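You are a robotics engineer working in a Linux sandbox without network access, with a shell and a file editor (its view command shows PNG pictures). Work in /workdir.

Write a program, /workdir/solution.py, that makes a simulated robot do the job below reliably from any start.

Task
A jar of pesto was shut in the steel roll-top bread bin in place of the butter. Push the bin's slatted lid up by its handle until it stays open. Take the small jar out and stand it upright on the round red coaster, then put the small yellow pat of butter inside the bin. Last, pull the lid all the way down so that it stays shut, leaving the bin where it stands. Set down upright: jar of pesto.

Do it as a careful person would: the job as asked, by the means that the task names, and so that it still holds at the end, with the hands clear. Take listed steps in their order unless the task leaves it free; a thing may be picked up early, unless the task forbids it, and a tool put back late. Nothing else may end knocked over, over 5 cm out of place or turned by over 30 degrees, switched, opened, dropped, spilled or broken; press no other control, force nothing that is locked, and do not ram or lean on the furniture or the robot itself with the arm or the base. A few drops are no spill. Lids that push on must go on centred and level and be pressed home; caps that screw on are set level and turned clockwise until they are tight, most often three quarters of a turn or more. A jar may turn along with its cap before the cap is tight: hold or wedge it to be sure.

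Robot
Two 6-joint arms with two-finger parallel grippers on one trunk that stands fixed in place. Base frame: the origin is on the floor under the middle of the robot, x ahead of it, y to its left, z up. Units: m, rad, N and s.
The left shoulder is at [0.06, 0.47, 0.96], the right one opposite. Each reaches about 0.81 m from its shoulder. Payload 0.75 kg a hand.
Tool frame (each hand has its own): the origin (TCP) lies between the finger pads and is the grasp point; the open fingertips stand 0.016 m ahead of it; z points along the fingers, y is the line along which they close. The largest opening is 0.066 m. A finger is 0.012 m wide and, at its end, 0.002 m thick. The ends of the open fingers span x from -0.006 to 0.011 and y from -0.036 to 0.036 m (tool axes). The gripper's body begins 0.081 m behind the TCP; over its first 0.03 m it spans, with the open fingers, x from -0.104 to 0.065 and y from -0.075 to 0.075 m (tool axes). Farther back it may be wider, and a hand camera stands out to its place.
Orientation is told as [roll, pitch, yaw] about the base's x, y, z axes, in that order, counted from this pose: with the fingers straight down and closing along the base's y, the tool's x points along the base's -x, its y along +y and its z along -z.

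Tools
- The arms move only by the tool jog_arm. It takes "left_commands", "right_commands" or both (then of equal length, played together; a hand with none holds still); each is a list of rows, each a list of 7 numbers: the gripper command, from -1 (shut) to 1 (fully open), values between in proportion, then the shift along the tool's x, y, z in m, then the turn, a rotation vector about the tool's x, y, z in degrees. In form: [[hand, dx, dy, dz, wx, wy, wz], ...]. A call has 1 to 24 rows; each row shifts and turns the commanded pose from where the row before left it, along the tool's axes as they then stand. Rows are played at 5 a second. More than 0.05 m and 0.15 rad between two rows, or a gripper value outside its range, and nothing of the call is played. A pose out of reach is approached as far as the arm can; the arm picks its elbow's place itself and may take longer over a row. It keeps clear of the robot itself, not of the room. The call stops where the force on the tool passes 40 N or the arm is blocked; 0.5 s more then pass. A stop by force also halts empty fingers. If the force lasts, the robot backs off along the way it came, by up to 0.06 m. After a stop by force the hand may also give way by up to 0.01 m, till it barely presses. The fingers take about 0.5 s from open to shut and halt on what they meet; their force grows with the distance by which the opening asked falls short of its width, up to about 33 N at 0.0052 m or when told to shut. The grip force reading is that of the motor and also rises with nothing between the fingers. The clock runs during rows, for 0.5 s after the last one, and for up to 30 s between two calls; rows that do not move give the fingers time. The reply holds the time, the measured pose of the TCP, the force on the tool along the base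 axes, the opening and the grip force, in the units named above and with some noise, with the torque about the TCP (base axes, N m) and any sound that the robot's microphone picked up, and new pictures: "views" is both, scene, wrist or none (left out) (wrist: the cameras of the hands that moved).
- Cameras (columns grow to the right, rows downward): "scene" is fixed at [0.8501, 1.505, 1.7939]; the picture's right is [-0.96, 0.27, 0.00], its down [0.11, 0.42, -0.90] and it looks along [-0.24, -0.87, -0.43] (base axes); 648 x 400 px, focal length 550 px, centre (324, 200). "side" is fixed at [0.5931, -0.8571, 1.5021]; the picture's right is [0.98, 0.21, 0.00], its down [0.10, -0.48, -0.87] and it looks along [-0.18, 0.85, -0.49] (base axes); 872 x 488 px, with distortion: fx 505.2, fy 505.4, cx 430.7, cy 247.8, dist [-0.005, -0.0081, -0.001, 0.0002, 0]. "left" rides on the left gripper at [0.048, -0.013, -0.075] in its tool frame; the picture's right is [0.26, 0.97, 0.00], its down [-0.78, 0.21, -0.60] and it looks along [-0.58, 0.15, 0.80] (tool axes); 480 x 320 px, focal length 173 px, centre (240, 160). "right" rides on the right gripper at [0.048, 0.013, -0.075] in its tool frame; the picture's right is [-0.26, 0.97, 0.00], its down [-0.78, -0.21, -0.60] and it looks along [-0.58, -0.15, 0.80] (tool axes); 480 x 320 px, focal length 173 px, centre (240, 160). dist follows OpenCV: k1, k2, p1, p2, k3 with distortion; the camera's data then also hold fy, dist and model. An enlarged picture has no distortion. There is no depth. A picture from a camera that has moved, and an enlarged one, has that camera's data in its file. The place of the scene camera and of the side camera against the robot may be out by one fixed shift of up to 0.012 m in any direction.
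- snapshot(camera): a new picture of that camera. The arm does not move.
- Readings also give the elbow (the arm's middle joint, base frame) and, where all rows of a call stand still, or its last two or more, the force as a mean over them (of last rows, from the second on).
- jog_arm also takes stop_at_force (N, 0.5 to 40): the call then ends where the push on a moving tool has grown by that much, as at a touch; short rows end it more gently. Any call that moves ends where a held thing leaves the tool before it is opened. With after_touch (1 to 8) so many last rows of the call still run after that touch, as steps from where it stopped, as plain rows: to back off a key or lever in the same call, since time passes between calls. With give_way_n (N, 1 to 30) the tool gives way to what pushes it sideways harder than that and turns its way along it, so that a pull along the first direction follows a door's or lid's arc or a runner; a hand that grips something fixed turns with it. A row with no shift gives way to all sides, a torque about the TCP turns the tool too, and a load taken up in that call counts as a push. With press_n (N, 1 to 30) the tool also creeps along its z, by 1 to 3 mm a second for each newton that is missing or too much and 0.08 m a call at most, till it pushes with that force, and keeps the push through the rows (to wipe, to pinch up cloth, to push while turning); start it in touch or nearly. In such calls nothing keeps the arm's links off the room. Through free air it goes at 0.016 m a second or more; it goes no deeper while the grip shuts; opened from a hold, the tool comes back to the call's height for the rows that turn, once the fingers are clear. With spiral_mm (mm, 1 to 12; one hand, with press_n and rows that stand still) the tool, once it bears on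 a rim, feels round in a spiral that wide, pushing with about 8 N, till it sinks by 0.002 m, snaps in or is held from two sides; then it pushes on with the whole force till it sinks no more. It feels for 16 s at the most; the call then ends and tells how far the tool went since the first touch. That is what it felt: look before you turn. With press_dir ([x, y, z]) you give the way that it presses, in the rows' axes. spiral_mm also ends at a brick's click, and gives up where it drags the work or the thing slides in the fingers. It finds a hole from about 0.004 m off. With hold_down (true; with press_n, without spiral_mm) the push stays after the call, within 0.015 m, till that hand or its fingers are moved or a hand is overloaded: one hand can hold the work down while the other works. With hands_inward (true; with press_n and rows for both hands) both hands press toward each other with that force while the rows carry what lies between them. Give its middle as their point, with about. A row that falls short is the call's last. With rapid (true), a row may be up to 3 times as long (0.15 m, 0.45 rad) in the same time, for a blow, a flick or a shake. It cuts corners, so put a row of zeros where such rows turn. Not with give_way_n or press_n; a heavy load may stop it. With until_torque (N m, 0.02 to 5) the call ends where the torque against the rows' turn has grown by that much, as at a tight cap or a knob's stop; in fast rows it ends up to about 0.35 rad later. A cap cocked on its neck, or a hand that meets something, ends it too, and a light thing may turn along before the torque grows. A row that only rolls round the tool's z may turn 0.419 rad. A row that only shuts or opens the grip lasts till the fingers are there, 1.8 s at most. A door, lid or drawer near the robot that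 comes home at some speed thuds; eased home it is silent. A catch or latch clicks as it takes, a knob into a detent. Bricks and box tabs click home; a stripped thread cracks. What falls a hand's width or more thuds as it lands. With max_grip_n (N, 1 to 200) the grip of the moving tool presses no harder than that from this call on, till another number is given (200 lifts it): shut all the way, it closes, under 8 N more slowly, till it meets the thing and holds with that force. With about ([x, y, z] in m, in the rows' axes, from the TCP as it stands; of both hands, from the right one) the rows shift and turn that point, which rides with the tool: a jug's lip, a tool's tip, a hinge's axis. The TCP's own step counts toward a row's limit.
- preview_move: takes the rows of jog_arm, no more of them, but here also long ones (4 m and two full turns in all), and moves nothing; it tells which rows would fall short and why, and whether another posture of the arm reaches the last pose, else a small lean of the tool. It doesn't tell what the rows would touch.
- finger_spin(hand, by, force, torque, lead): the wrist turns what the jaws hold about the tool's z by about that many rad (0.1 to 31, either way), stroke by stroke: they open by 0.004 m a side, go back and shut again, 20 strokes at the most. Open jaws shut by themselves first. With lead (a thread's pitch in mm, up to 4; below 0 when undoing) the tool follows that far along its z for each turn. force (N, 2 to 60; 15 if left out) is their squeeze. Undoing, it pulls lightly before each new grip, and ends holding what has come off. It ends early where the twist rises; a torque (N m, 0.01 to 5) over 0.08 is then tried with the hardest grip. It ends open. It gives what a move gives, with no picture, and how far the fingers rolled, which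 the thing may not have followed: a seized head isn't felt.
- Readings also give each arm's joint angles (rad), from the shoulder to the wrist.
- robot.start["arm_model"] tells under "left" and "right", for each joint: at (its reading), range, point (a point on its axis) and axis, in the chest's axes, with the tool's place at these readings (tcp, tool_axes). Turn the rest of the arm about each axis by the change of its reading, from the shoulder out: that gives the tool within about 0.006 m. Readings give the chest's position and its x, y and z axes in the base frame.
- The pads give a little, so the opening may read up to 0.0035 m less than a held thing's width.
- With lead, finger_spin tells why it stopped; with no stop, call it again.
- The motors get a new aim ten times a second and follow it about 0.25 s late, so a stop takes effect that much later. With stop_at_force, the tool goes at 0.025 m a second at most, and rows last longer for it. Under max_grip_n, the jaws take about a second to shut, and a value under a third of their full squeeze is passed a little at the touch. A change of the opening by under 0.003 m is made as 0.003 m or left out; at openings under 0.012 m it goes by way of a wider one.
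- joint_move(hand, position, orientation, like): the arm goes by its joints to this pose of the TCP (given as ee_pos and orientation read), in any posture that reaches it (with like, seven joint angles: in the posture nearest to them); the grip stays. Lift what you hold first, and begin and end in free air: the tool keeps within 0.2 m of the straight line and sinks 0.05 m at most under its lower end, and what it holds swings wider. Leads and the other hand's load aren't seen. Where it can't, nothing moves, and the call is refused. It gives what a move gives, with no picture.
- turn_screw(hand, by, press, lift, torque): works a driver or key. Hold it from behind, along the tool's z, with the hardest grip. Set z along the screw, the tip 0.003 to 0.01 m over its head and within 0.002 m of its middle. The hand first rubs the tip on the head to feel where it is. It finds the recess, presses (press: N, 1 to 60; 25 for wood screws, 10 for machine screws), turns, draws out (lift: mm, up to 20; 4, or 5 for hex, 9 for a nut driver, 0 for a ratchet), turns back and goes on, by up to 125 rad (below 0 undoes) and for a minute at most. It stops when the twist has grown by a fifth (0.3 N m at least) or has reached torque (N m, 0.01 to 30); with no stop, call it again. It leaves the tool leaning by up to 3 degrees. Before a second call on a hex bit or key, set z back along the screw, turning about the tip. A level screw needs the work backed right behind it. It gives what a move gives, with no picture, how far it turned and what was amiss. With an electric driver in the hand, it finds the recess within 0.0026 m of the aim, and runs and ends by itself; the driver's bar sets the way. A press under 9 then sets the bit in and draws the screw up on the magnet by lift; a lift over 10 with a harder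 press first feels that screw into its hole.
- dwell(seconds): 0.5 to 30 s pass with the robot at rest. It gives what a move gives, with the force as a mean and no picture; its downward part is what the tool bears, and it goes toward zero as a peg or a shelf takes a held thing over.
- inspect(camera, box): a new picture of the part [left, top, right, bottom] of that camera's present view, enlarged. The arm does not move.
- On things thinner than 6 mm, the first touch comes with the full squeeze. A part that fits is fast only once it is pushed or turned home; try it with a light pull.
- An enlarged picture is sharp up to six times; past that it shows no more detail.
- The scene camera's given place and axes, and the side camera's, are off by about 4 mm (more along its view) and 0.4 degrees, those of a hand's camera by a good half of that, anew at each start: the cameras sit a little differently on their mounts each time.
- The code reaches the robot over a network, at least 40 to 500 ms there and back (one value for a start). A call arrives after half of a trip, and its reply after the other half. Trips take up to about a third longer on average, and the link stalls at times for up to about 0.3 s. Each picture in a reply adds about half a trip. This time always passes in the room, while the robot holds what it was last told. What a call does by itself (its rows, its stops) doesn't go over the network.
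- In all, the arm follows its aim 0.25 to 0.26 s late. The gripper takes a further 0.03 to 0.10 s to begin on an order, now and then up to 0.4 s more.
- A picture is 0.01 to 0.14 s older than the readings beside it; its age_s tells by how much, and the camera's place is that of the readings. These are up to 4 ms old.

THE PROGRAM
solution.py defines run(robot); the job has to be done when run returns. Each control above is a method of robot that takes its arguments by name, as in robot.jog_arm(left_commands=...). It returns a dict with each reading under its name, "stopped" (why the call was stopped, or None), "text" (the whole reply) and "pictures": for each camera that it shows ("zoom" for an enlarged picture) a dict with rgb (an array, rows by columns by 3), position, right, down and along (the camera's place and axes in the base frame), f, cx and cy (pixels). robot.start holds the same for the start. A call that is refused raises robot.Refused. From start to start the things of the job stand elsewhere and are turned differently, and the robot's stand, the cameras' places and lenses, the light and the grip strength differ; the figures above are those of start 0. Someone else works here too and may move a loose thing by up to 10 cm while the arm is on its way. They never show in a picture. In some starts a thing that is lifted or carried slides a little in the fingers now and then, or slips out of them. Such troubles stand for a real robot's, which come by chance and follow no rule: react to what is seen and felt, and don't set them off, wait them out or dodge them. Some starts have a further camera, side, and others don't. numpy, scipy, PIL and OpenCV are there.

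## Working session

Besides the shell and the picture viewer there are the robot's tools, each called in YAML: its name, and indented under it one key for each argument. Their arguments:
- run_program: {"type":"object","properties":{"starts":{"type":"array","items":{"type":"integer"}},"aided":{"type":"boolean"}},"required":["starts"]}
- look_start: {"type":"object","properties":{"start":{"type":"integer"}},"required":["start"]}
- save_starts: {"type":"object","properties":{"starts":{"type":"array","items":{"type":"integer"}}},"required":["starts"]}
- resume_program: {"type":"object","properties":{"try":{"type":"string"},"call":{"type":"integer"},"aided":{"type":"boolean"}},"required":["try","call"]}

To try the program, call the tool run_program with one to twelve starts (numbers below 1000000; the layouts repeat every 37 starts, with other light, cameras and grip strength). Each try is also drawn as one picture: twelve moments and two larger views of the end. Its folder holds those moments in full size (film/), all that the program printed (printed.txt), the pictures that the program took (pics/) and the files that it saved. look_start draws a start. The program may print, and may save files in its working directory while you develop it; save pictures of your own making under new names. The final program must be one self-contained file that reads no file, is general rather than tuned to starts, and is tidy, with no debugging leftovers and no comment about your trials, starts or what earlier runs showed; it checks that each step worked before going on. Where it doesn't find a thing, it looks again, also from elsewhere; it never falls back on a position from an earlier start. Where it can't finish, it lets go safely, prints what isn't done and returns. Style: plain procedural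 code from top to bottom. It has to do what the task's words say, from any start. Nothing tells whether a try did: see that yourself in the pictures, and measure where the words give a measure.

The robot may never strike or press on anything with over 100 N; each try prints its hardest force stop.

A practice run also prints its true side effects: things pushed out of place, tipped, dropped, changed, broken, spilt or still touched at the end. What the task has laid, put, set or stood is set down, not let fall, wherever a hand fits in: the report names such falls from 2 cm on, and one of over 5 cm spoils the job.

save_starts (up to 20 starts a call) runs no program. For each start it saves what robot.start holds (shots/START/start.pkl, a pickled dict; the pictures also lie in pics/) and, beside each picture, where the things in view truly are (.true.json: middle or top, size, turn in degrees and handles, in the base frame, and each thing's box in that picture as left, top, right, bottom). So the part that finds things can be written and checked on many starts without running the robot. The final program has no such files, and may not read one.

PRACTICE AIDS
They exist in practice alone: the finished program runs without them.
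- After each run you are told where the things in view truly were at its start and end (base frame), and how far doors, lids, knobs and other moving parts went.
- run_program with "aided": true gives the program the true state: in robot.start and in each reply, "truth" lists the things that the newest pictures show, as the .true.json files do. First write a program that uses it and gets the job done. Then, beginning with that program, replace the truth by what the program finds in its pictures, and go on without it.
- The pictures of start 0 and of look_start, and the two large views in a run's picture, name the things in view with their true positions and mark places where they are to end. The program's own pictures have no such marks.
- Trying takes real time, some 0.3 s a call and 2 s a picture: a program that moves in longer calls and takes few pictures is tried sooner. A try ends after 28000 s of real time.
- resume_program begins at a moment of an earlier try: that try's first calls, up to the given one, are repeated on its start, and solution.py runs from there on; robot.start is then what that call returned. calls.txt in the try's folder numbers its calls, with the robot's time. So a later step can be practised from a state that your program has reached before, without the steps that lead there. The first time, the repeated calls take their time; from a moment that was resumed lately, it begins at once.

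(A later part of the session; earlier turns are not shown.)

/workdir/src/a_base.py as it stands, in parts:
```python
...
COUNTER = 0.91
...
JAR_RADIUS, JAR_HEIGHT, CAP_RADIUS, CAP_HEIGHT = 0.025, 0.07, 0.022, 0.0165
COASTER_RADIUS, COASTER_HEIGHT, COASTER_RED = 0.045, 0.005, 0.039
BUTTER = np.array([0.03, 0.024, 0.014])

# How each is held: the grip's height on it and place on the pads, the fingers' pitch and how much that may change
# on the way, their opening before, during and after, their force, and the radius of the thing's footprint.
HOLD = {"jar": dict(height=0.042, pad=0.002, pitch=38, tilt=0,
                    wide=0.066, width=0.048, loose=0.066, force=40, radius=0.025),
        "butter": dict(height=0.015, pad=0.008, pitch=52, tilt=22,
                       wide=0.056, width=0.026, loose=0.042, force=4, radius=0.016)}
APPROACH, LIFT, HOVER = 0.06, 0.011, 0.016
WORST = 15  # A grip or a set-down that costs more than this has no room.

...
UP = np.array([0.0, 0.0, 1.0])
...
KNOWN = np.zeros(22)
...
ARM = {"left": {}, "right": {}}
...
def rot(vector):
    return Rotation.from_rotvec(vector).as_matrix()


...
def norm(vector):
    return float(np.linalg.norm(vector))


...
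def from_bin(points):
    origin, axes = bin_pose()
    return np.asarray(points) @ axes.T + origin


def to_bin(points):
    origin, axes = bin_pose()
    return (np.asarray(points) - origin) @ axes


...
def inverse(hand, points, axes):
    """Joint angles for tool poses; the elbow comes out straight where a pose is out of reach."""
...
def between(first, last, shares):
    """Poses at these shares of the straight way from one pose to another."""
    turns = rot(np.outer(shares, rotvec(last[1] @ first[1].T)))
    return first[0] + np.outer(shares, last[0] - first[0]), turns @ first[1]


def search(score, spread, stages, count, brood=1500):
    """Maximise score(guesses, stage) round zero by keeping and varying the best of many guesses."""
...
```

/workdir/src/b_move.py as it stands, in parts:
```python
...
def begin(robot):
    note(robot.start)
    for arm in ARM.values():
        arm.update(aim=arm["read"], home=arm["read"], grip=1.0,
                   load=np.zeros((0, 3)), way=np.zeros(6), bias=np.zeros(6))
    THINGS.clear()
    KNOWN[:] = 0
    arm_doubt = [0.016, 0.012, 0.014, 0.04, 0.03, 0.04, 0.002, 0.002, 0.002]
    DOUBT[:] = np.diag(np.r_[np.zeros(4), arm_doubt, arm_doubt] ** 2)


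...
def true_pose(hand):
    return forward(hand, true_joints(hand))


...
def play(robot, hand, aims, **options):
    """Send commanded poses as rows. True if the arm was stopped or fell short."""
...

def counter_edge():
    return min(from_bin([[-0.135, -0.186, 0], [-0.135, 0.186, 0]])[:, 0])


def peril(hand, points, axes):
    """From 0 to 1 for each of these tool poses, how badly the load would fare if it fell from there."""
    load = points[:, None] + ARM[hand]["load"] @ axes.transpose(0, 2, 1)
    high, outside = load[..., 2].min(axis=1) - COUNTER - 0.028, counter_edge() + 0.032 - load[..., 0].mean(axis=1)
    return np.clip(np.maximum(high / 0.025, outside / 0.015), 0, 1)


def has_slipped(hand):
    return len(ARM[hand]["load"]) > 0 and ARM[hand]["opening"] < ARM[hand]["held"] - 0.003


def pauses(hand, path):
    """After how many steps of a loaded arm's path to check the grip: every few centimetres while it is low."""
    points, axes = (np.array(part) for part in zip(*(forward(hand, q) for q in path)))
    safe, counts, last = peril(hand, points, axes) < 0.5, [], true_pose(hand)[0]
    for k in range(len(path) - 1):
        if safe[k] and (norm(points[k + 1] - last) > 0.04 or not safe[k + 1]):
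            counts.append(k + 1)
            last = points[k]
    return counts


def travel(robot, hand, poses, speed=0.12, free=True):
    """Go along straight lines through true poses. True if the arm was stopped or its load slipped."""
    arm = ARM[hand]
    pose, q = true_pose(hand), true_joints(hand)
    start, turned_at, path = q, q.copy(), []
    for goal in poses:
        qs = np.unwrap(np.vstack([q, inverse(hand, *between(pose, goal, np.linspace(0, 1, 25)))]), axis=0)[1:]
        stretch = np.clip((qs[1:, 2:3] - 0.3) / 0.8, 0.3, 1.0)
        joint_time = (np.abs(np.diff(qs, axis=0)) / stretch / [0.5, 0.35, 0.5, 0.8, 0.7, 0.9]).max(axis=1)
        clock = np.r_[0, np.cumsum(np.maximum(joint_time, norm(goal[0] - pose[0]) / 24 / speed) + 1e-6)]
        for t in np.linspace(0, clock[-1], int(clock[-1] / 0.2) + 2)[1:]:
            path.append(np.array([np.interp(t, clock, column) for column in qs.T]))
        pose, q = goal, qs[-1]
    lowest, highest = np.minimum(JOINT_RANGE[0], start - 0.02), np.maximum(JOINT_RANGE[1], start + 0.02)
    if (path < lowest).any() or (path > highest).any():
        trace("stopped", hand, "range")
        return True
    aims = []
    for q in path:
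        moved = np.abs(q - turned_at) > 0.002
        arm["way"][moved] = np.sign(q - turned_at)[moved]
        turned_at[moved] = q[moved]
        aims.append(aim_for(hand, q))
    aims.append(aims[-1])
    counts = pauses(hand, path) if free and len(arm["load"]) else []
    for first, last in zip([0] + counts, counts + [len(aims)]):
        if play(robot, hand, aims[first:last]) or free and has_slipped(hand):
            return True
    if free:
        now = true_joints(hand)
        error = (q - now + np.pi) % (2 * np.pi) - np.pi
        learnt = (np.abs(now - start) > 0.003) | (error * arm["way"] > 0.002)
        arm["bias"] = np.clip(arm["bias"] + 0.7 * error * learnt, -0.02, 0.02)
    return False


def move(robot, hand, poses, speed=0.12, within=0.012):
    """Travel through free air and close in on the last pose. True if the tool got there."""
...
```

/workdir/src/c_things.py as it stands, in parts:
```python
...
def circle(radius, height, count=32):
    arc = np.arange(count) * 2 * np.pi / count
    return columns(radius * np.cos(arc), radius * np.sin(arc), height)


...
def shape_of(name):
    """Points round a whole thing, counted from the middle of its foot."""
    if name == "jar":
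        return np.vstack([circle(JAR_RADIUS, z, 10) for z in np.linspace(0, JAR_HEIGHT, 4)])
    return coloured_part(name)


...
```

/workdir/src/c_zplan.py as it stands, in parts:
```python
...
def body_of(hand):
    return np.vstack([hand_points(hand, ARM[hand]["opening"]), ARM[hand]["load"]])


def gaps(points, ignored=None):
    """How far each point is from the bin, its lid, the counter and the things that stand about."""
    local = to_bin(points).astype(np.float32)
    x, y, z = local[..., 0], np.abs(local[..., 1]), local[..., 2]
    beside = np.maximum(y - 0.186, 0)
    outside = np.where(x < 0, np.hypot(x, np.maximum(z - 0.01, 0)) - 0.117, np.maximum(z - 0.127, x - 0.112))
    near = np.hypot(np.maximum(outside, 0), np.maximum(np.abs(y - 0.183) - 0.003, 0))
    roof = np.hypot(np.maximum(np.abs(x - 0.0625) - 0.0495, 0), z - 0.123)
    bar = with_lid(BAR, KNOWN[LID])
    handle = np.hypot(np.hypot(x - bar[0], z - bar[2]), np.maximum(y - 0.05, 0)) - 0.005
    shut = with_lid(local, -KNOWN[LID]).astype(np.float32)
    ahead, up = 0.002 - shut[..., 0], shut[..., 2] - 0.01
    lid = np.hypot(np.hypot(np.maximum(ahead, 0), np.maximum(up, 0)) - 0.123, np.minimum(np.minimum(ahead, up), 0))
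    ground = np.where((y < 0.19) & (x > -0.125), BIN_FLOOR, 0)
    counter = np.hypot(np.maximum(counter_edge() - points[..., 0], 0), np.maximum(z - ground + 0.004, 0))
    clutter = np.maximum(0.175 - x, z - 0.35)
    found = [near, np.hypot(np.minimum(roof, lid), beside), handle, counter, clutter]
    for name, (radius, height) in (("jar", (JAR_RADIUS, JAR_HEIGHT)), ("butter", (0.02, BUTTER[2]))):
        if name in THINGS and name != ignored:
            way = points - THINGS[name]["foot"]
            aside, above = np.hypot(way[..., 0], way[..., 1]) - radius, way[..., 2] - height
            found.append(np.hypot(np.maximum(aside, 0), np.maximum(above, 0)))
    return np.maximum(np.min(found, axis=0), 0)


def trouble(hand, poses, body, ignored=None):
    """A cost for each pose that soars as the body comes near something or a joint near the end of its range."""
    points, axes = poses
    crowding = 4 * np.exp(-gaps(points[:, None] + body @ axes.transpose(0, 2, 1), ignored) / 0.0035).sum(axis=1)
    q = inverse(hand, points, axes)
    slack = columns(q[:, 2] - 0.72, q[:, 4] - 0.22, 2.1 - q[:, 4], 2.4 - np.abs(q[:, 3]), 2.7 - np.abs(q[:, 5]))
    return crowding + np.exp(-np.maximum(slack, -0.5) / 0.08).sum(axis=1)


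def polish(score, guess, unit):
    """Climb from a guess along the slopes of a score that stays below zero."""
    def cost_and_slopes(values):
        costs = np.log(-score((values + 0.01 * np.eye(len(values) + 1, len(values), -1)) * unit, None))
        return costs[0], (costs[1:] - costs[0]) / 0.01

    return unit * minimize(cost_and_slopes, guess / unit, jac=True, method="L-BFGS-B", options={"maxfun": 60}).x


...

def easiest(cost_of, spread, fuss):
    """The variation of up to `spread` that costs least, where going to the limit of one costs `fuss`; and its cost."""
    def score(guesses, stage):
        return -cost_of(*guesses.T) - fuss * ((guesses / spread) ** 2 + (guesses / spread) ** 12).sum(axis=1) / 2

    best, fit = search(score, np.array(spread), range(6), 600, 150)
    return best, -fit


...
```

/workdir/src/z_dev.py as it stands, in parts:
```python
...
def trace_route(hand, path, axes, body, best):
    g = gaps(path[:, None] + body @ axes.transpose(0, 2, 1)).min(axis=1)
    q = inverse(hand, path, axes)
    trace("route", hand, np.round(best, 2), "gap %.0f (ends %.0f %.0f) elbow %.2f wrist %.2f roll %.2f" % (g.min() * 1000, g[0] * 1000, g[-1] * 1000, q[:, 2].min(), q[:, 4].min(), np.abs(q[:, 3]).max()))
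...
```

View /workdir/runs/024_start7/film.png

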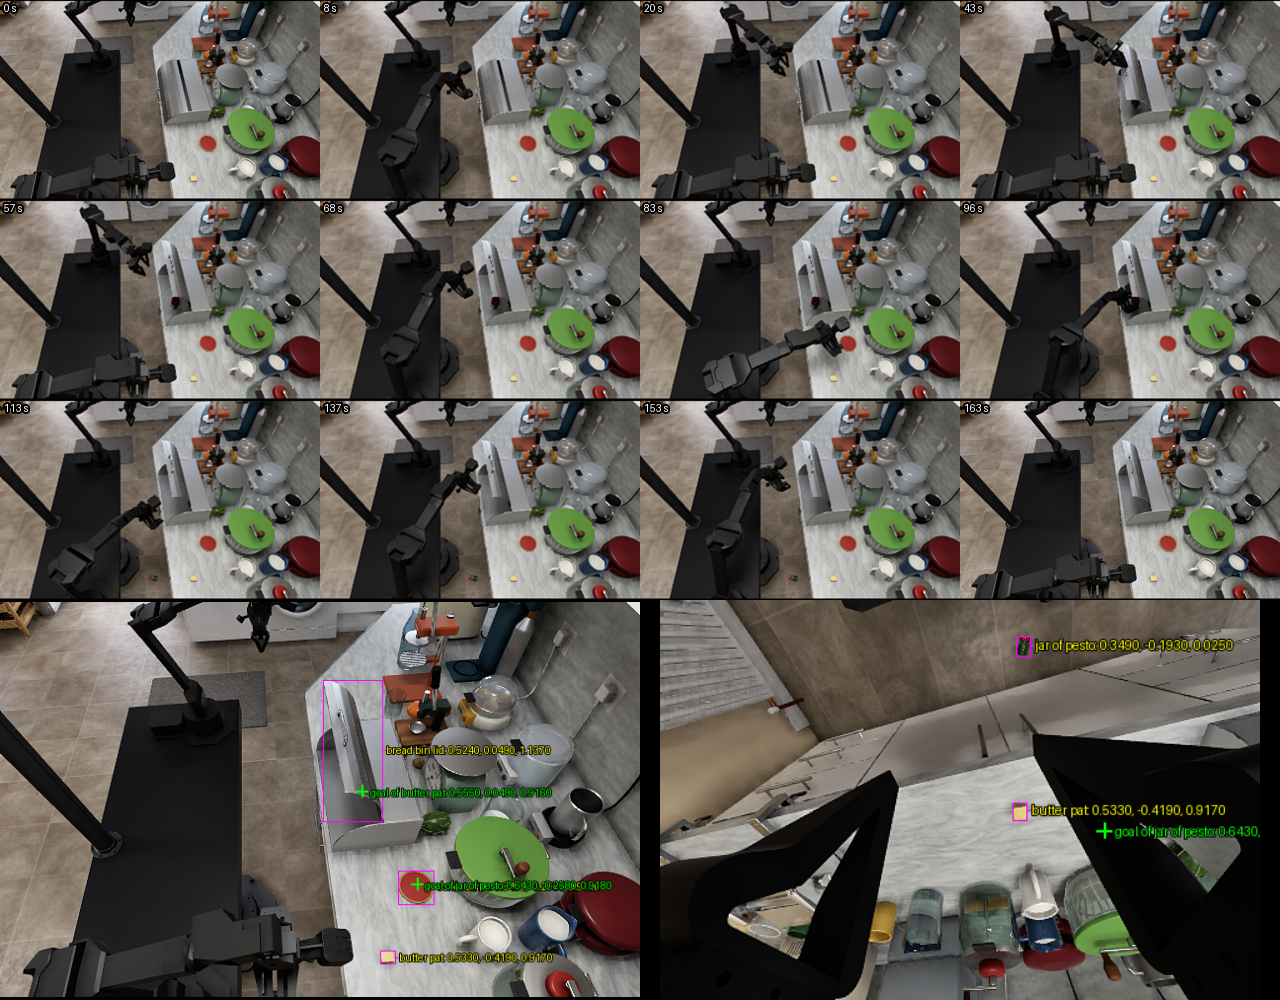

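```bash
cd /workdir; cat > c29.py <<'E'
import pickle,glob,numpy as np,sys
n=0
for d in sorted(glob.glob('/workdir/runs/'+(sys.argv[1] if len(sys.argv)>1 else '0')+'*_start*')):
    try: L=pickle.load(open(d+'/log.pkl','rb'))
    except Exception as e: continue
    if isinstance(L,dict) or isinstance(L[0],dict): continue
    n+=1
    prev={}
    for i,e in enumerate(L):
        m,k,r=e[:3]
        if m=='jog_arm':
            h='left' if 'left_commands' in k else 'right'
            g=k[h+'_commands'][-1][0]; o=r[h+'_opening']
            if g==-1 and h in prev and prev[h]>0.02 and o<prev[h]-0.002 and min(x[0] for x in k[h+'_commands'])==max(x[0] for x in k[h+'_commands']):
                print(d[14:],i,r['time_s'],h,prev[h],o,r[h+'_ee_pos'],(r['stopped'] or '')[:60],[l for l in r['text'].split('\n') if 'heard' in l],[(t['centre'],t.get('tilt')) for t in r.get('truth') or [] if t['name']=='jar of pesto'])
            if g==-1: prev[h]=o
            else: prev.pop(h,None)
print(n)
E
python3 c29.py
```

```text
Traceback (most recent call last):
  File "/workdir/c29.py", line 10, in <module>
    m,k,r=e[:3]
    ^^^^^
ValueError: not enough values to unpack (expected 3, got 2)
```

```bash
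cd /workdir; sed -i 's/if isinstance(L,dict) or isinstance(L\[0\],dict): continue/if isinstance(L,dict) or isinstance(L[0],dict) or len(L[0])<3: continue/' c29.py; python3 c29.py
```

```text
012_start29 105 230.1 right 0.0329 0.0238 [0.4558, -0.1351, 0.9362]  [] [([0.481, -0.05, 0.95], 0)]
012_start3 38 102.3 left 0.0464 0.0 [0.4736, 0.0503, 1.0105] stopped in row 7 (left hand): the held thing left the tool;  [] [([0.498, 0.087, 0.951], 0)]
012_start32 84 198.7 right 0.037 0.0295 [0.5661, -0.2848, 0.9325]  [] [([0.487, -0.003, 0.95], 0)]
013_start45 69 178.3 right 0.0333 0.031 [0.5156, -0.3331, 0.9577]  [] [([0.622, -0.13, 0.95], 0)]
013_start48 59 160.6 right 0.0471 0.0422 [0.4744, 0.1202, 0.9788]  [] [([0.473, 0.119, 0.952], 0)]
013_start49 86 215.3 right 0.0577 0.0551 [0.5762, -0.1442, 0.9624]  [] [([0.572, -0.143, 0.953], 9)]
013_start49 87 217.2 right 0.0551 0.0396 [0.5791, -0.1498, 0.9823]  [] [([0.564, -0.146, 0.965], 4)]
013_start54 59 149.2 right 0.0476 0.0439 [0.4757, 0.1137, 0.9809]  [] [([0.474, 0.115, 0.951], 0)]
013_start60 63 150.1 right 0.0488 0.0412 [0.5729, -0.0995, 0.987] stopped in row 8 (right hand): the held thing left the tool; [] [([0.565, -0.108, 0.95], 0)]
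013_start73 57 133.5 right 0.0453 0.0431 [0.5633, -0.2468, 0.9838]  [] [([0.547, -0.256, 0.97], 2)]
014_start48 41 112.0 left 0.0467 0.0445 [0.4787, -0.0421, 0.9738]  [] [([0.473, -0.053, 0.95], 1)]
014_start60 55 148.2 right 0.0488 0.0444 [0.5725, -0.1036, 0.9962]  [] [([0.575, -0.097, 0.947], 7)]
014_start76 54 141.1 right 0.049 0.0 [0.4699, -0.028, 1.0476] stopped in row 8 (right hand): the held thing left the tool; ['heard: thud'] [([0.463, 0.156, 0.025], 90)]
014_start79 60 151.5 left 0.0491 0.0447 [0.5361, 0.0376, 0.9839]  [] [([0.541, 0.031, 0.954], 1)]
020_start230 37 107.4 left 0.0488 0.0445 [0.5125, 0.0836, 0.9825]  [] [([0.518, 0.084, 0.951], 0)]
024_start7 44 110.0 right 0.0486 0.0 [0.4096, -0.1232, 0.9941] stopped in row 4 (right hand): the held thing left the tool; ['heard: thud, thud, thud'] [([0.361, -0.162, 0.025], 90)]
75
```

```bash
cd /workdir; cat lib.py | head -60; cat c26.py; cat c25.py
```

```text
import glob,pickle,sys
src=''.join(open(f).read() for f in sorted(glob.glob('/workdir/src/[a-d]_*.py')))
exec(src)
def trace(*a): pass
def trace_fit(*a): pass
def trace_picture(*a): pass
def trace_known(*a): pass
def trace_route(*a): pass
def trace_spot(*a): pass
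def trace_look(*a): pass
def trace_grip(*a): pass
def logged(run):
    """hand pictures of a run, corrected as the program had them: (index, hand, picture, truth dict)"""
    L=pickle.load(open(f'/workdir/runs/{run}/log.pkl','rb')); T={}
    for i,(m,k,r,st) in enumerate(L):
        for t in r.get('truth') or []: T[t['name']]=t
        if m=='snapshot' and k['camera'] in ARM:
            for h in ARM: ARM[h].update(st[0][h])
            KNOWN[:]=st[1]; DOUBT[:]=st[2]; THINGS.clear(); THINGS.update(st[3])
            class R:
                def snapshot(s,camera,r=r): return r
            yield i,k['camera'],R(),dict(T)
def grid(ims,cols,out='/workdir/v/a.png'):
    ims=list(ims)
    while len(ims)%cols: ims.append(np.zeros_like(ims[0]))
    cv2.imwrite(out,np.vstack([np.hstack(ims[i:i+cols]) for i in range(0,len(ims),cols)])[:,:,::-1])
# in-hand slide and placement errors
from lib import *
for run in sorted(sum((glob.glob('runs/'+a+'*') for a in sys.argv[1:]),[])):
    L=pickle.load(open(run+'/log.pkl','rb')); legs=[]; cur=None; T={}
    for i,(m,k,r,st) in enumerate(L[:-1]):
        for t in r.get('truth') or []: T[t['name']]=t
        st2=L[i+1][3]
        if st is None: continue
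        ld=[h for h in ARM if len(st[0][h]['load'])]
        if ld:
            h=ld[0]; name='jar of pesto' if len(st[0][h]['load'])>8 else 'butter pat'
            for hh in ARM: ARM[hh].update(st2[0][hh])
            KNOWN[:]=st2[1]
            t=[t for t in r.get('truth') or [] if t['name']==name]
            if cur is None: cur=[name[:3],h[0],[]]; legs.append(cur)
            if t:
                p,A=true_pose(h); Lid=T['bread bin lid']; ax=rot(UP*np.arctan2(-Lid['axis'][0],Lid['axis'][1]))
                tb=(np.array(t[0]['centre'])-np.r_[Lid['pivot'][:2],COUNTER])@ax
                d=(tb-to_bin(p))*1000
                cur[2].append((d,t[0].get('tilt'),r[h+'_opening'],tb[2]))
        else: cur=None
    J,Cs=T['jar of pesto'],T['cork coaster']
    print(run[5:],'off',np.round((np.array(J['centre'])-Cs['centre'])[:2]*1000).astype(int),' | '.join('%s %s %s>%s tilt %d'%(n,h,np.round(D[0][0]).astype(int),np.round(D[-1][0]).astype(int),D[-1][1]) for n,h,D in legs if D))
from lib import *
import lib,time
C=pickle.load(open('ends.pkl','rb'))
TT=[]; lib.trace=lambda *a:TT.append(a[1])
lib.RISK,lib.TILT,lib.STAGES=float(sys.argv[1]),float(sys.argv[2]),int(sys.argv[3]); R=[]
for c in C:
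    KNOWN[:]=c['known']; THINGS.clear(); THINGS.update(c['things']); h=c['h']; ARM[h].update(c['arm']); t=time.time()
    P=[c['a']]+route(h,c['a'],c['b']); t=time.time()-t
    pp=[between(x,y,np.linspace(0,1,30)) for x,y in zip(P,P[1:])]; p=np.vstack([x[0] for x in pp]); A=np.vstack([x[1] for x in pp])
    g=gaps(p[:,None]+body_of(h)@A.transpose(0,2,1)).min(1); q=inverse(h,p,A); ds=np.linalg.norm(np.diff(p,axis=0),axis=1)
    load=p[:,None]+ARM[h]['load']@A.transpose(0,2,1); hh=load[...,2].min(1)-COUNTER
    tilt=np.degrees(np.abs(np.arcsin(A[:,2,2])-np.arcsin(A[0,2,2]))).max()
    r=(1000*ds.sum(),1000*peril(h,p,A)[1:]@ds,1000*hh.max(),1000*g.min(),tilt,q[:,4].min(),np.abs(q[:,3]).max(),t)
    R.append((c['name'],r))
    if len(sys.argv)>4: print(c['i'],c['name'],h[0],'len %.0f exp %.0f h %.0f gap %.0f tilt %.0f wrist %.2f roll %.1f %.1fs'%r,str(TT and TT.pop()).replace("np.float64",""),str(np.round(to_bin(np.array([x[0] for x in P]))*1000).astype(int).tolist()).replace(", ",","))
for n in('jar','butter'):
    X=np.array([r for k,r in R if k==n]); print(sys.argv[1:4],n,'mean',np.round(X.mean(0),1),'min gap %.0f max tilt %.0f min wrist %.2f'%(X[:,3].min(),X[:,4].max(),X[:,5].min()))
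```

```bash
cd /workdir; cat > c30.py <<'E'
# error of the modelled load's centre in the bin's frame, at the ends of loaded calls near the wall
from lib import *
E={}; ends=[]
for run in sorted(sum((glob.glob('runs/'+a+'*') for a in sys.argv[1:]),[])):
    L=pickle.load(open(run+'/log.pkl','rb')); T={}; out=[]
    for i,(m,k,r,st) in enumerate(L[:-1]):
        for t in r.get('truth') or []: T[t['name']]=t
        st2=L[i+1][3]
        if st is None or m!='jog_arm': continue
        ld=[h for h in ARM if len(st[0][h]['load'])]
        if not ld: continue
        h=ld[0]; name='jar of pesto' if len(st[0][h]['load'])>8 else 'butter pat'
        for hh in ARM: ARM[hh].update(st2[0][hh])
        ARM[h]['load']=st[0][h]['load']; KNOWN[:]=st2[1]
        t=[t for t in r.get('truth') or [] if t['name']==name]
        if not t: continue
        p,A=true_pose(h); Lid=T['bread bin lid']; ax=rot(UP*np.arctan2(-Lid['axis'][0],Lid['axis'][1]))
        tb=(np.array(t[0]['centre'])-np.r_[Lid['pivot'][:2],COUNTER])@ax
        mb=to_bin(p+A@ARM[h]['load'].mean(0))
        if np.hypot(mb[0]+0.116,mb[1]+0.183)<0.085: out.append((name[:3],h[0],np.round((tb-mb)*1000).astype(int).tolist())); E.setdefault((name[:3],h[0]),[]).append((tb-mb)*1000)
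    print(run[5:],*['%s%s%s'%(a[0],b,str(c).replace(' ','')) for a,b,c in out])
for k,v in E.items(): v=np.array(v); print(k,len(v),v.mean(0).round(1),v.std(0).round(1),v.min(0).round(),v.max(0).round())
E
python3 c30.py 016 018 020 023; grep -l "ends.pkl" *.py
```

```text
016_start101 jr[-4,-5,0] jr[-4,-5,1] jr[-2,-6,4] jr[-1,-7,3] br[1,-1,-3] br[2,-1,-3] br[2,-2,-5] br[2,-2,-5]
016_start102 jr[-11,-5,3] jr[-10,-5,3] jr[-9,-8,3] jr[-9,-11,3] br[-11,-5,0] br[-11,-5,0] br[-9,-5,-1]
016_start103 jl[-3,2,-1] jl[-3,1,-2] br[-5,-6,-14] br[-12,-7,-11]
016_start104 jr[-6,1,-2] jr[-6,2,-2] jr[-6,1,-1] jr[-6,1,-2] jr[-6,0,-2] jr[-6,1,-3] jr[-5,0,-2] br[-10,0,-3] br[-10,0,-3] br[-10,1,-2] br[-10,0,-3] br[-10,1,-4] br[-10,0,-4]
016_start105 jr[-2,3,0] jr[-3,3,-3] jr[-3,4,-3] br[-9,-1,-1] br[-9,-1,0] br[-9,-1,1]
016_start106 jl[-8,1,-3] jl[-8,0,-1] jl[-9,0,-1] jl[-8,-2,-1] br[-4,-3,-2] br[-4,-3,-2]
016_start107 jr[-3,1,-2] jr[-2,-2,0] jr[-2,-1,-1] br[2,1,-3] br[2,1,-4] br[1,1,-4]
016_start108 jr[-7,-2,-1] jr[-8,-2,0] jr[-6,-4,3] br[-6,0,-3] br[-6,0,-3] br[-4,-1,-7]
016_start109 jr[-6,-2,0] jr[-5,-1,0] jr[-6,-2,0] br[-7,-2,-2] br[-7,-3,-3] br[-7,-4,-4]
016_start60 jr[-8,-2,-2] jr[-9,-1,-2] br[-13,-1,-3] br[-11,-2,-4]
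016_start73 jr[-5,-6,-2] jr[-3,-8,2] br[-4,-5,-4] br[-3,-4,-4] br[-1,-4,-7]
016_start76 jr[-4,1,-2] jr[-4,0,-3] jr[-4,-1,-3] br[-9,-5,0] br[-9,-4,0] br[-11,0,0]
018_start110 jr[1,-4,0] jr[2,-6,3] br[2,-3,-5] br[3,-4,-6]
018_start111 jr[-7,-1,-1] jr[-7,-1,-1] jr[-7,-1,-1] br[-6,-2,-1] br[-5,-1,-1] br[-6,-2,-3]
018_start115 jr[-2,-2,-1] jr[-4,-2,-1] jr[-4,-3,-1] br[-6,-4,-2] br[-6,-3,-2] br[-5,-3,-3]
018_start117 jr[-10,-3,1] jr[-10,-6,4] br[-10,-5,1] br[-10,-5,1] br[-9,-4,-1]
018_start121 jr[-3,2,-1] jr[-5,2,-1] jr[-5,2,-2] br[-11,-4,-1] br[-11,-4,0] br[-11,-3,0]
018_start125 jr[-5,-1,-1] jr[-6,-1,-1] br[-6,-4,-3] br[-6,-3,-3] br[-5,-3,-5]
018_start126 jr[-5,-1,0] jr[-4,-1,0] jr[-4,-2,1] jr[-4,-3,1] jr[-4,-3,2] br[-6,0,-2] br[-5,0,-1] br[-6,0,-1] br[-5,-1,-2] br[-4,-1,-2]
018_start129 jr[-10,-2,0] jr[-10,-2,0] jr[-5,-6,3] jr[-5,-7,1] br[-8,1,-4] br[-7,1,-5] br[-6,1,-6]
018_start131 jr[-3,2,-1] jr[-3,2,-9] br[-6,-1,0] br[-6,-1,-2] br[-6,0,-1]
018_start132 jr[-3,-1,-1] jr[-2,-2,-1] jr[-1,-3,-1] br[-3,-2,-1] br[-3,-2,-2] br[-3,-2,-4]
018_start133 jr[-8,-3,-1] jr[-6,-6,0] jr[-6,-6,1] br[-7,-3,-1] br[-6,-3,-1]
018_start135 jr[-6,-1,0] jr[-4,-2,2] br[-7,0,-4] br[-7,1,-4] br[-6,-1,-5]
020_start230 jr[-2,-3,0] jr[-2,-2,3] jr[-1,-4,3] br[-8,-6,0] br[-8,-5,-1] br[-8,-4,-2]
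023_start230 jr[-1,-1,0] jr[-1,-1,-1] jr[-1,-1,2] jr[-1,-2,2] br[-5,-3,0] br[-5,-3,0] br[-5,-3,-2]
023_start60 jr[-12,-3,-3] jr[-13,-3,-3] br[-12,-2,-4] br[-10,-3,-4]
023_start76 jr[-5,2,0] jr[-5,3,0] jr[-5,3,0] br[-7,0,-4] br[-6,-1,-4] br[-6,1,-5] br[-6,2,-4]
('jar', 'r') 80 [-4.9 -1.9 -0.2] [2.9 3.  2.1] [-13. -11.  -9.] [2. 4. 4.]
('but', 'r') 85 [-6.2 -2.  -2.8] [3.7 2.1 2.4] [-13.  -7. -14.] [3. 2. 1.]
('jar', 'l') 6 [-6.5  0.3 -1.6] [2.5 1.1 0.5] [-9. -2. -3.] [-3.  2. -1.]
c24.py
c25.py
```

```bash
cd /workdir; cat c24.py; cat c19.py; cat fake.py | head -80
```

```text
# cache loaded routes' ends
import c15
from c15 import *
import copy
C=[]
def carry(robot,name,leg):
    h=leg['hand']; arm=ARM[h]; f,hd,pt=leg['take']
    p,A=hold_pose(name,f,hd,pt); arm.update(opening=HOLD[name]['width'],load=(shape_of(name)@rot(np.radians(hd)*UP).T+f-p)@A); del THINGS[name]
    C.append(copy.deepcopy(dict(i=I,name=name,h=h,arm=arm,known=KNOWN,things=THINGS,a=(p+LIFT*UP-.018*A[:,2],A),b=hold_pose(name,leg['put'][0]+HOVER*UP,*leg['put'][1:]))))
    THINGS[name]=dict(foot=leg['put'][0],heading=leg['put'][1])
lib.carry=carry; c15.carry=carry; c15.moved='none'; c15.out=[]
for I in (0,1,2,3,4,5,7,8,11,12,13,14,17,19,23,29,32,36):
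    setup(I); c15.job()
pickle.dump(C,open('ends.pkl','wb')); print(len(C))
# statistics of spot() on cached looks
from lib import *
D=pickle.load(open('looks.pkl','rb')); rows={'jar':[],'coaster':[],'butter':[]}
verbose=len(sys.argv)>1
import solution as S
for d in D:
    KNOWN[:]=d['known']; THINGS.clear(); THINGS.update(d['things']); p=dict(d['p'])
    for name in (("coaster",) if d['loaded'] else ("jar","butter","coaster")):
        if name not in d['tr']: continue
        t=d['tr'][name]; u=project(p,t+[0,0,{'jar':.062,'coaster':.005,'butter':.007}[name]]); rg=norm(t-p['position'])
        inview=(t-p['position'])@np.array(p['along'])>0.02 and 5<u[0]<475 and 5<u[1]<315 and rg<0.45 and not d['p']['hidden'][int(u[1]),int(u[0])]
        f=spot(p,name)
        if name=='jar' and f: hide(p,shape_of(name)+f['foot'],*([1] if 'margin' in hide.__code__.co_varnames else []))
        on=name=='coaster' and 'jar' in d['tr'] and norm((d['tr']['jar']-t)[:2])<0.03
        e=None
        if f:
            w=(t-p['position'])[:2]; w/=norm(w); e=(f['foot']-t)[:2]*1000; e=np.array([e@w,e@[-w[1],w[0]]])
        if inview or f: rows[name].append((d['run'],d['i'],rg,inview,on,d['loaded'],f and f['sure'],e))
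for n,R in rows.items():
    for lab,sel in (('near',lambda r:r[2]<0.2 and not r[4] and not r[5]),('far',lambda r:r[2]>=0.2 and not r[4] and not r[5]),('under',lambda r:r[4]),('loaded',lambda r:r[5])):
        Q=[r for r in R if sel(r)]
        if not Q: continue
        E=np.array([r[7] for r in Q if r[7] is not None and norm(r[7])<40]).reshape(-1,2)
        print(n,lab,'n',len(Q),'missed',sum(r[7] is None for r in Q),'wrong',sum(r[7] is not None and norm(r[7])>=40 for r in Q),'mean',np.round(E.mean(0),1),'sd',np.round(E.std(0),1),'max',np.round(np.abs(E).max(0),1) if len(E) else '','sure',np.round(np.percentile([r[6] for r in Q if r[6]] or [0],[5,50]),2))
        if verbose:
            for r in Q:
                if r[7] is None or norm(r[7])>9: print('    ',r[0],r[1],'%.2f'%r[2],r[6] and round(r[6],2),None if r[7] is None else np.round(r[7]))
# kinematic stand-in for the robot: checks plans offline
import sys,pickle,time,numpy as np,os
from truth import truth,start
os.makedirs('/tmp/fake',exist_ok=True); code=open('/workdir/solution.py').read(); os.chdir('/tmp/fake')
for s in map(int,sys.argv[1:]):
    G={}; exec(code,G); R=G['Rotation']
    class F:
        Refused=Exception
        def __init__(f):
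            f.start=start(s); f.t=0; f.p={h:(np.array(f.start[h+'_ee_pos']),R.from_euler('xyz',f.start[h+'_orientation']).as_matrix()@G['TOOL_DOWN']) for h in('left','right')}; f.o=dict(left=.066,right=.066)
        def rep(f):
            o=dict(stopped=None,text='',time_s=f.t,pictures=f.start['pictures'],truth=list(truth(s).values()))
            for h,(p,A) in f.p.items(): o[h+'_ee_pos']=p;o[h+'_orientation']=R.from_matrix(A@G['TOOL_DOWN']).as_euler('xyz');o[h+'_opening']=f.o[h]
            return o
        def snapshot(f,camera): return f.rep()
        def jog_arm(f,**k):
            for h in f.p:
                for r in k.get(h+'_commands',[]):
                    p,A=f.p[h]; f.p[h]=(p+A@r[1:4],A@G['rot'](np.radians(r[4:]))); f.o[h]=(r[0]+1)*.033; f.t+=.2
            f.t+=.7; return f.rep()
    def fb(robot):
        L=truth(s)['bread bin lid']; G['KNOWN'][:3]=*L['pivot'][:2],np.arctan2(-L['axis'][0],L['axis'][1]); return True
    G['find_bin']=fb; G['sight_on_bin']=lambda *a:True; G['lead_for']=lambda q,w:0*q
    G['print']=lambda *a:None
    t=time.time(); G['run'](F()); print('start',s,'cpu %.0f'%(time.time()-t)); print('\n'.join(l for l in G['_OUT'] if 'route' in l or 'end' in l))
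```

```bash
cd /workdir; cp -r src old/src6; python3 - <<'E'
import re
def cut(f,a,b,new):
    s=open(f).read(); i=s.index(a); j=s.index(b,i); open(f,'w').write(s[:i]+new+s[j:])
def sub(f,a,b):
    s=open(f).read(); assert s.count(a)==1,(f,a,s.count(a)); open(f,'w').write(s.replace(a,b))
# base
cut('src/a_base.py','# How each is held','APPROACH, LIFT','''# How each is held: the grip's height on it and place on the pads, the fingers' pitch and how much that may change
# on the way, their opening before, during and after, their force, the radius of the thing's footprint, and how much
# closer than the rest of the hand it may pass by other things.
HOLD = {"jar": dict(height=0.042, pad=0.002, pitch=38, tilt=0,
                    wide=0.066, width=0.048, loose=0.066, force=40, radius=0.025, leeway=0.009),
        "butter": dict(height=0.015, pad=0.008, pitch=52, tilt=22,
                       wide=0.056, width=0.026, loose=0.042, force=4, radius=0.016, leeway=0.0)}
''')
sub('src/a_base.py','0.06, 0.011, 0.016','0.06, 0.012, 0.02')
# move
cut('src/b_move.py','def counter_edge','def has_slipped','')
cut('src/b_move.py','def pauses','def travel','')
cut('src/b_move.py','    aims.append(aims[-1])','    if free:','''    if play(robot, hand, aims + aims[-1:]):
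        return True
''')
sub('src/b_move.py','True if the arm was stopped or its load slipped.','True if the arm was stopped.')
sub('src/b_move.py','''    for arm in ARM.values():
        arm.update(aim=arm["read"], home=arm["read"], grip=1.0,
                   load=np.zeros((0, 3)), way=np.zeros(6), bias=np.zeros(6))''','''    for arm in ARM.values():
        arm.update(aim=arm["read"], home=arm["read"], grip=1.0,
                   load=np.zeros((0, 3)), way=np.zeros(6), bias=np.zeros(6))''')
# things
sub('src/c_things.py','''np.vstack([circle(JAR_RADIUS, z, 10) for z in np.linspace(0, JAR_HEIGHT, 4)])''','''np.vstack([circle(JAR_RADIUS, z, 20) for z in (0, 0.02, JAR_HEIGHT)])''')
# plan
sub('src/c_zplan.py','def gaps(','''def counter_edge():
    return min(from_bin([[-0.135, -0.186, 0], [-0.135, 0.186, 0]])[:, 0])


def gaps(''')
sub('src/c_zplan.py','''    for name, (radius, height) in (("jar", (JAR_RADIUS, JAR_HEIGHT)), ("butter", (0.02, BUTTER[2]))):
''','''    sizes = {"jar": (JAR_RADIUS, JAR_HEIGHT), "butter": (0.02, BUTTER[2]), "coaster": (COASTER_RADIUS, 0.01)}
    for name, (radius, height) in sizes.items():
''')
sub('src/c_zplan.py','''def trouble(hand, poses, body, ignored=None):''','''def trouble(hand, poses, body, ignored=None, leeway=0.0):''')
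sub('src/c_zplan.py','''    crowding = 4 * np.exp(-gaps(points[:, None] + body @ axes.transpose(0, 2, 1), ignored) / 0.0035).sum(axis=1)
''','''    room = gaps(points[:, None] + body @ axes.transpose(0, 2, 1), ignored) + leeway
    crowding = 4 * np.exp(-room / 0.0035).sum(axis=1)
''')
cut('src/c_zplan.py','def polish','def easiest','''def peril(hand, points, axes):
    """A cost for each tool pose that grows as the load gets high, or near and beyond the counter's edge."""
    load = points[:, None] + ARM[hand]["load"] @ axes.transpose(0, 2, 1)
    high, outside = load[..., 2].min(axis=1) - COUNTER, counter_edge() + 0.015 - load[..., 0].mean(axis=1)
    overhang = np.logaddexp(0, outside / 0.004) * 0.004
    return (RISK * overhang + 3 * np.abs(high)) * (1 + (high / 0.035) ** 2)


RISK, TILT, ITER = 25, 3, 150


def polish(step_costs, detours):
    """Lower the sum of a path's step costs by varying all of its inner poses, every other one at a time."""
    unit = np.array([0.01, 0.01, 0.01, 0.1, 0.1])
    nudged = np.zeros((11, *detours.shape))
    for k in range(10):
        nudged[k + 1, 1 + k % 2:-1:2, k // 2] = 1

    def padded(values):
        return np.pad(values.reshape(-1, 5), ((1, 1), (0, 0))) * unit

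    def cost_and_slopes(values):
        costs = step_costs(padded(values) + 0.005 * nudged * unit)
        slopes = np.einsum("kp,kpd->pd", (costs[:, 1:] + costs[:, :-1] - costs[0, 1:] - costs[0, :-1]), nudged[:, 1:-1])
        return np.log(costs[0].sum()), slopes.ravel() / 0.005 / costs[0].sum()

    first = (detours / unit)[1:-1].ravel()
    return padded(minimize(cost_and_slopes, first, jac=True, method="L-BFGS-B", options={"maxfun": ITER}).x)


def route(hand, start, goal):
    """Poses for a short way from start to goal that keeps clear of everything, and a load low and over the counter."""
    body, loaded = body_of(hand), len(ARM[hand]["load"]) > 0
    corners = [0, 14, 21, 26, 33, 46] if loaded else [0, 9, 21, 30]
    shares = np.linspace(0, 1, corners[-1] + 1)
    straight, axes = between(start, goal, shares)
    tents = np.array([np.interp(shares, shares[corners], peak) for peak in np.eye(len(corners))[1:-1]]).T
    spread = np.tile([0.15, 0.15, 0.15, 0.35, 0.2 * loaded], tents.shape[1])
    leeway = ARM[hand]["leeway"] * np.interp(body[:, 2], [-0.06, -0.03], [0, 1]) if loaded else 0.0

    def poses(detours):
        shifts, tilts, swings = detours[..., :3], detours[..., 3].ravel(), detours[..., 4].ravel()
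        turns = rot(np.outer(swings, UP)) @ np.tile(axes, (len(detours), 1, 1)) @ rot(np.outer(tilts, [0, 1, 0]))
        return (straight + shifts).reshape(-1, 3), turns

    def step_costs(detours):
        points, turns = poses(detours)
        costs = trouble(hand, (points, turns), body, leeway=leeway) + 0.075
        costs += peril(hand, points, turns) if loaded else 0
        q = inverse(hand, points, turns)
        costs, points, q = (part.reshape(len(detours), len(shares), -1) for part in (costs, points, q))
        costs = costs[..., 0] + (TILT if loaded else 0.1) * detours[..., 3] ** 2
        steps = np.linalg.norm(np.diff(points, axis=1), axis=2) + 0.06 / len(shares)
        return (costs[:, 1:] + costs[:, :-1]) * steps + len(shares) / 300 * (np.diff(q, axis=1) ** 2).sum(axis=2)

    def score(guesses, stage):
        return -step_costs(tents @ guesses.reshape(len(guesses), -1, 5)).sum(axis=1)

    if not loaded and trouble(hand, (straight, axes), body).max() < 0.05:
        return [goal]
    best = tents @ search(score, spread, range(10), 400, 100)[0].reshape(-1, 5)
    if loaded:
        best, corners = polish(step_costs, best), range(0, len(shares), 2)
    points, turns = poses(best[None])
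    trace_route(hand, points, turns, body, best)
    return [(points[k], turns[k]) for k in corners[1:]]


def go(robot, hand, goal, speed=0.15, within=0.012):
    """Take the empty hand round everything to a pose in free air. True if it got there."""
    return move(robot, hand, route(hand, true_pose(hand), goal), speed, within)


''')
E
cat c15.py | head -50
```

```text
from lib import *
from truth import *
import time
def setup(i):
    T=truth(i); L=T['bread bin lid']; KNOWN[:]=0; KNOWN[:4]=*L['pivot'][:2],np.arctan2(-L['axis'][0],L['axis'][1]),np.radians(102)
    THINGS.clear()
    THINGS['coaster']=dict(foot=np.r_[T['cork coaster']['centre'][:2],COUNTER],heading=0)
    THINGS['butter']=dict(foot=np.r_[T['butter pat']['centre'][:2],COUNTER],heading=T['butter pat']['yaw'])
    THINGS['jar']=dict(foot=from_bin([-.048,-.07,.006]),heading=0)
def show(w,name):
    h=w['hand']; o=[]
    for (f,hd,pt),op in zip((w['take'],w['put']),('wide','loose')):
        body=hand_points(h,HOLD[name][op]); body=body[body[:,2]<-.02]
        P=[hold_pose(name,f,hd,pt,b) for b in (0,.03,.06)]
        o.append('%3.0f/%2.0f g%2.0f e%.2f'%(hd,pt,1000*min(gaps(p+body@A.T,name).min() for p,A in P),inverse(h,*P[0])[2]))
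    return '%s %.1f %s > %s %s'%(h[0],min(w['cost'],999),o[0],o[1],np.round(to_bin(w['put'][0])[:2]*1000).astype(int) if name=='butter' or not w['last'] else '')
import lib
def rt(h,a,b):
    P=[a]+route(h,a,b); pp=[between(x,y,np.linspace(0,1,20)) for x,y in zip(P,P[1:])]; p=np.vstack([x[0] for x in pp]); A=np.vstack([x[1] for x in pp])
    g=gaps(p[:,None]+body_of(h)@A.transpose(0,2,1)).min(1); q=inverse(h,p,A); v=(p[:,0]<counter_edge()+.01)[1:]@np.linalg.norm(np.diff(p,axis=0),axis=1)
    if g.min()<.005 or np.abs(q[:,3]).max()>2.8 or q[:,2].min()<.6: costs.append(99)
    return '[g%.0f w%.2f r%.1f e%.2f'%(1000*g.min(),q[:,4].min(),np.abs(q[:,3]).max(),q[:,2].min())+(' h%.0f v%.0f]'%(1000*(p[:,2].max()-COUNTER-.042),1000*v) if len(ARM[h]['load']) else ']')
def carry(robot,name,leg):
    h=leg['hand']; arm=ARM[h]; arm.update(opening=HOLD[name]['wide'],load=np.zeros((0,3))); f,hd,pt=leg['take']
    r1=rt(h,(SHOULDER[h]+[.24,0,.198],TOOL_DOWN),hold_pose(name,*leg['take'],APPROACH)) if name=='jar' else ''
    p,A=hold_pose(name,f,hd,pt); arm.update(opening=HOLD[name]['width'],load=(shape_of(name)@rot(np.radians(hd)*UP).T+f-p)@A); del THINGS[name]
    r2=rt(h,(p+LIFT*UP-.025*A[:,2],A),hold_pose(name,leg['put'][0]+HOVER*UP,*leg['put'][1:]))
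    out.append(show(leg,name)+r1+r2); THINGS[name]=dict(foot=leg['put'][0],heading=leg['put'][1]); costs.append(leg['cost'])
lib.carry=carry; lib.find=lambda *a:THINGS
def job():
    for n in('jar',) if moved=='jar' else ('jar','butter'):
        out.append('|')
        for k in range(4):
            if is_in_place(n,THINGS): break
            if n=='jar' and not is_in_place('butter',THINGS): make_way(None)
            leg=next_leg(n,THINGS[n],*goal_of(n)); carry(None,n,leg)
            if leg['cost']>WORST: return
def free(name,f):
    x,y,_=to_bin(f); r={'jar':.026,'butter':.02,'coaster':.046}[name]
    if name=='jar': ok=-.116+r<x<.11-r and abs(y)<.176-r
    else: ok=y<-.187-r and f[0]>min(from_bin([[-.129,-.186,0],[-.129,.186,0]])[:,0])+r and x<.17-r
    return ok and all(norm((f-o['foot'])[:2])>r+{'jar':.026,'butter':.02,'coaster':.046}[k] for k,o in THINGS.items() if k!=name)
if __name__=='__main__':
  moved=sys.argv[1]; rng=np.random.default_rng(int(sys.argv[2]))
  for i in map(int,sys.argv[3:]):
    setup(i); t=time.time(); out=[]; costs=[]
    if moved in THINGS:
        for k in range(1000):
            a=rng.uniform(0,6.283) if i%4==0 else rng.uniform(-2.3,-.7); f=THINGS[moved]['foot']+rng.uniform(.05,.1)*np.array([np.cos(a),np.sin(a),0])
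            if free(moved,f): THINGS[moved]['foot']=f; break
```

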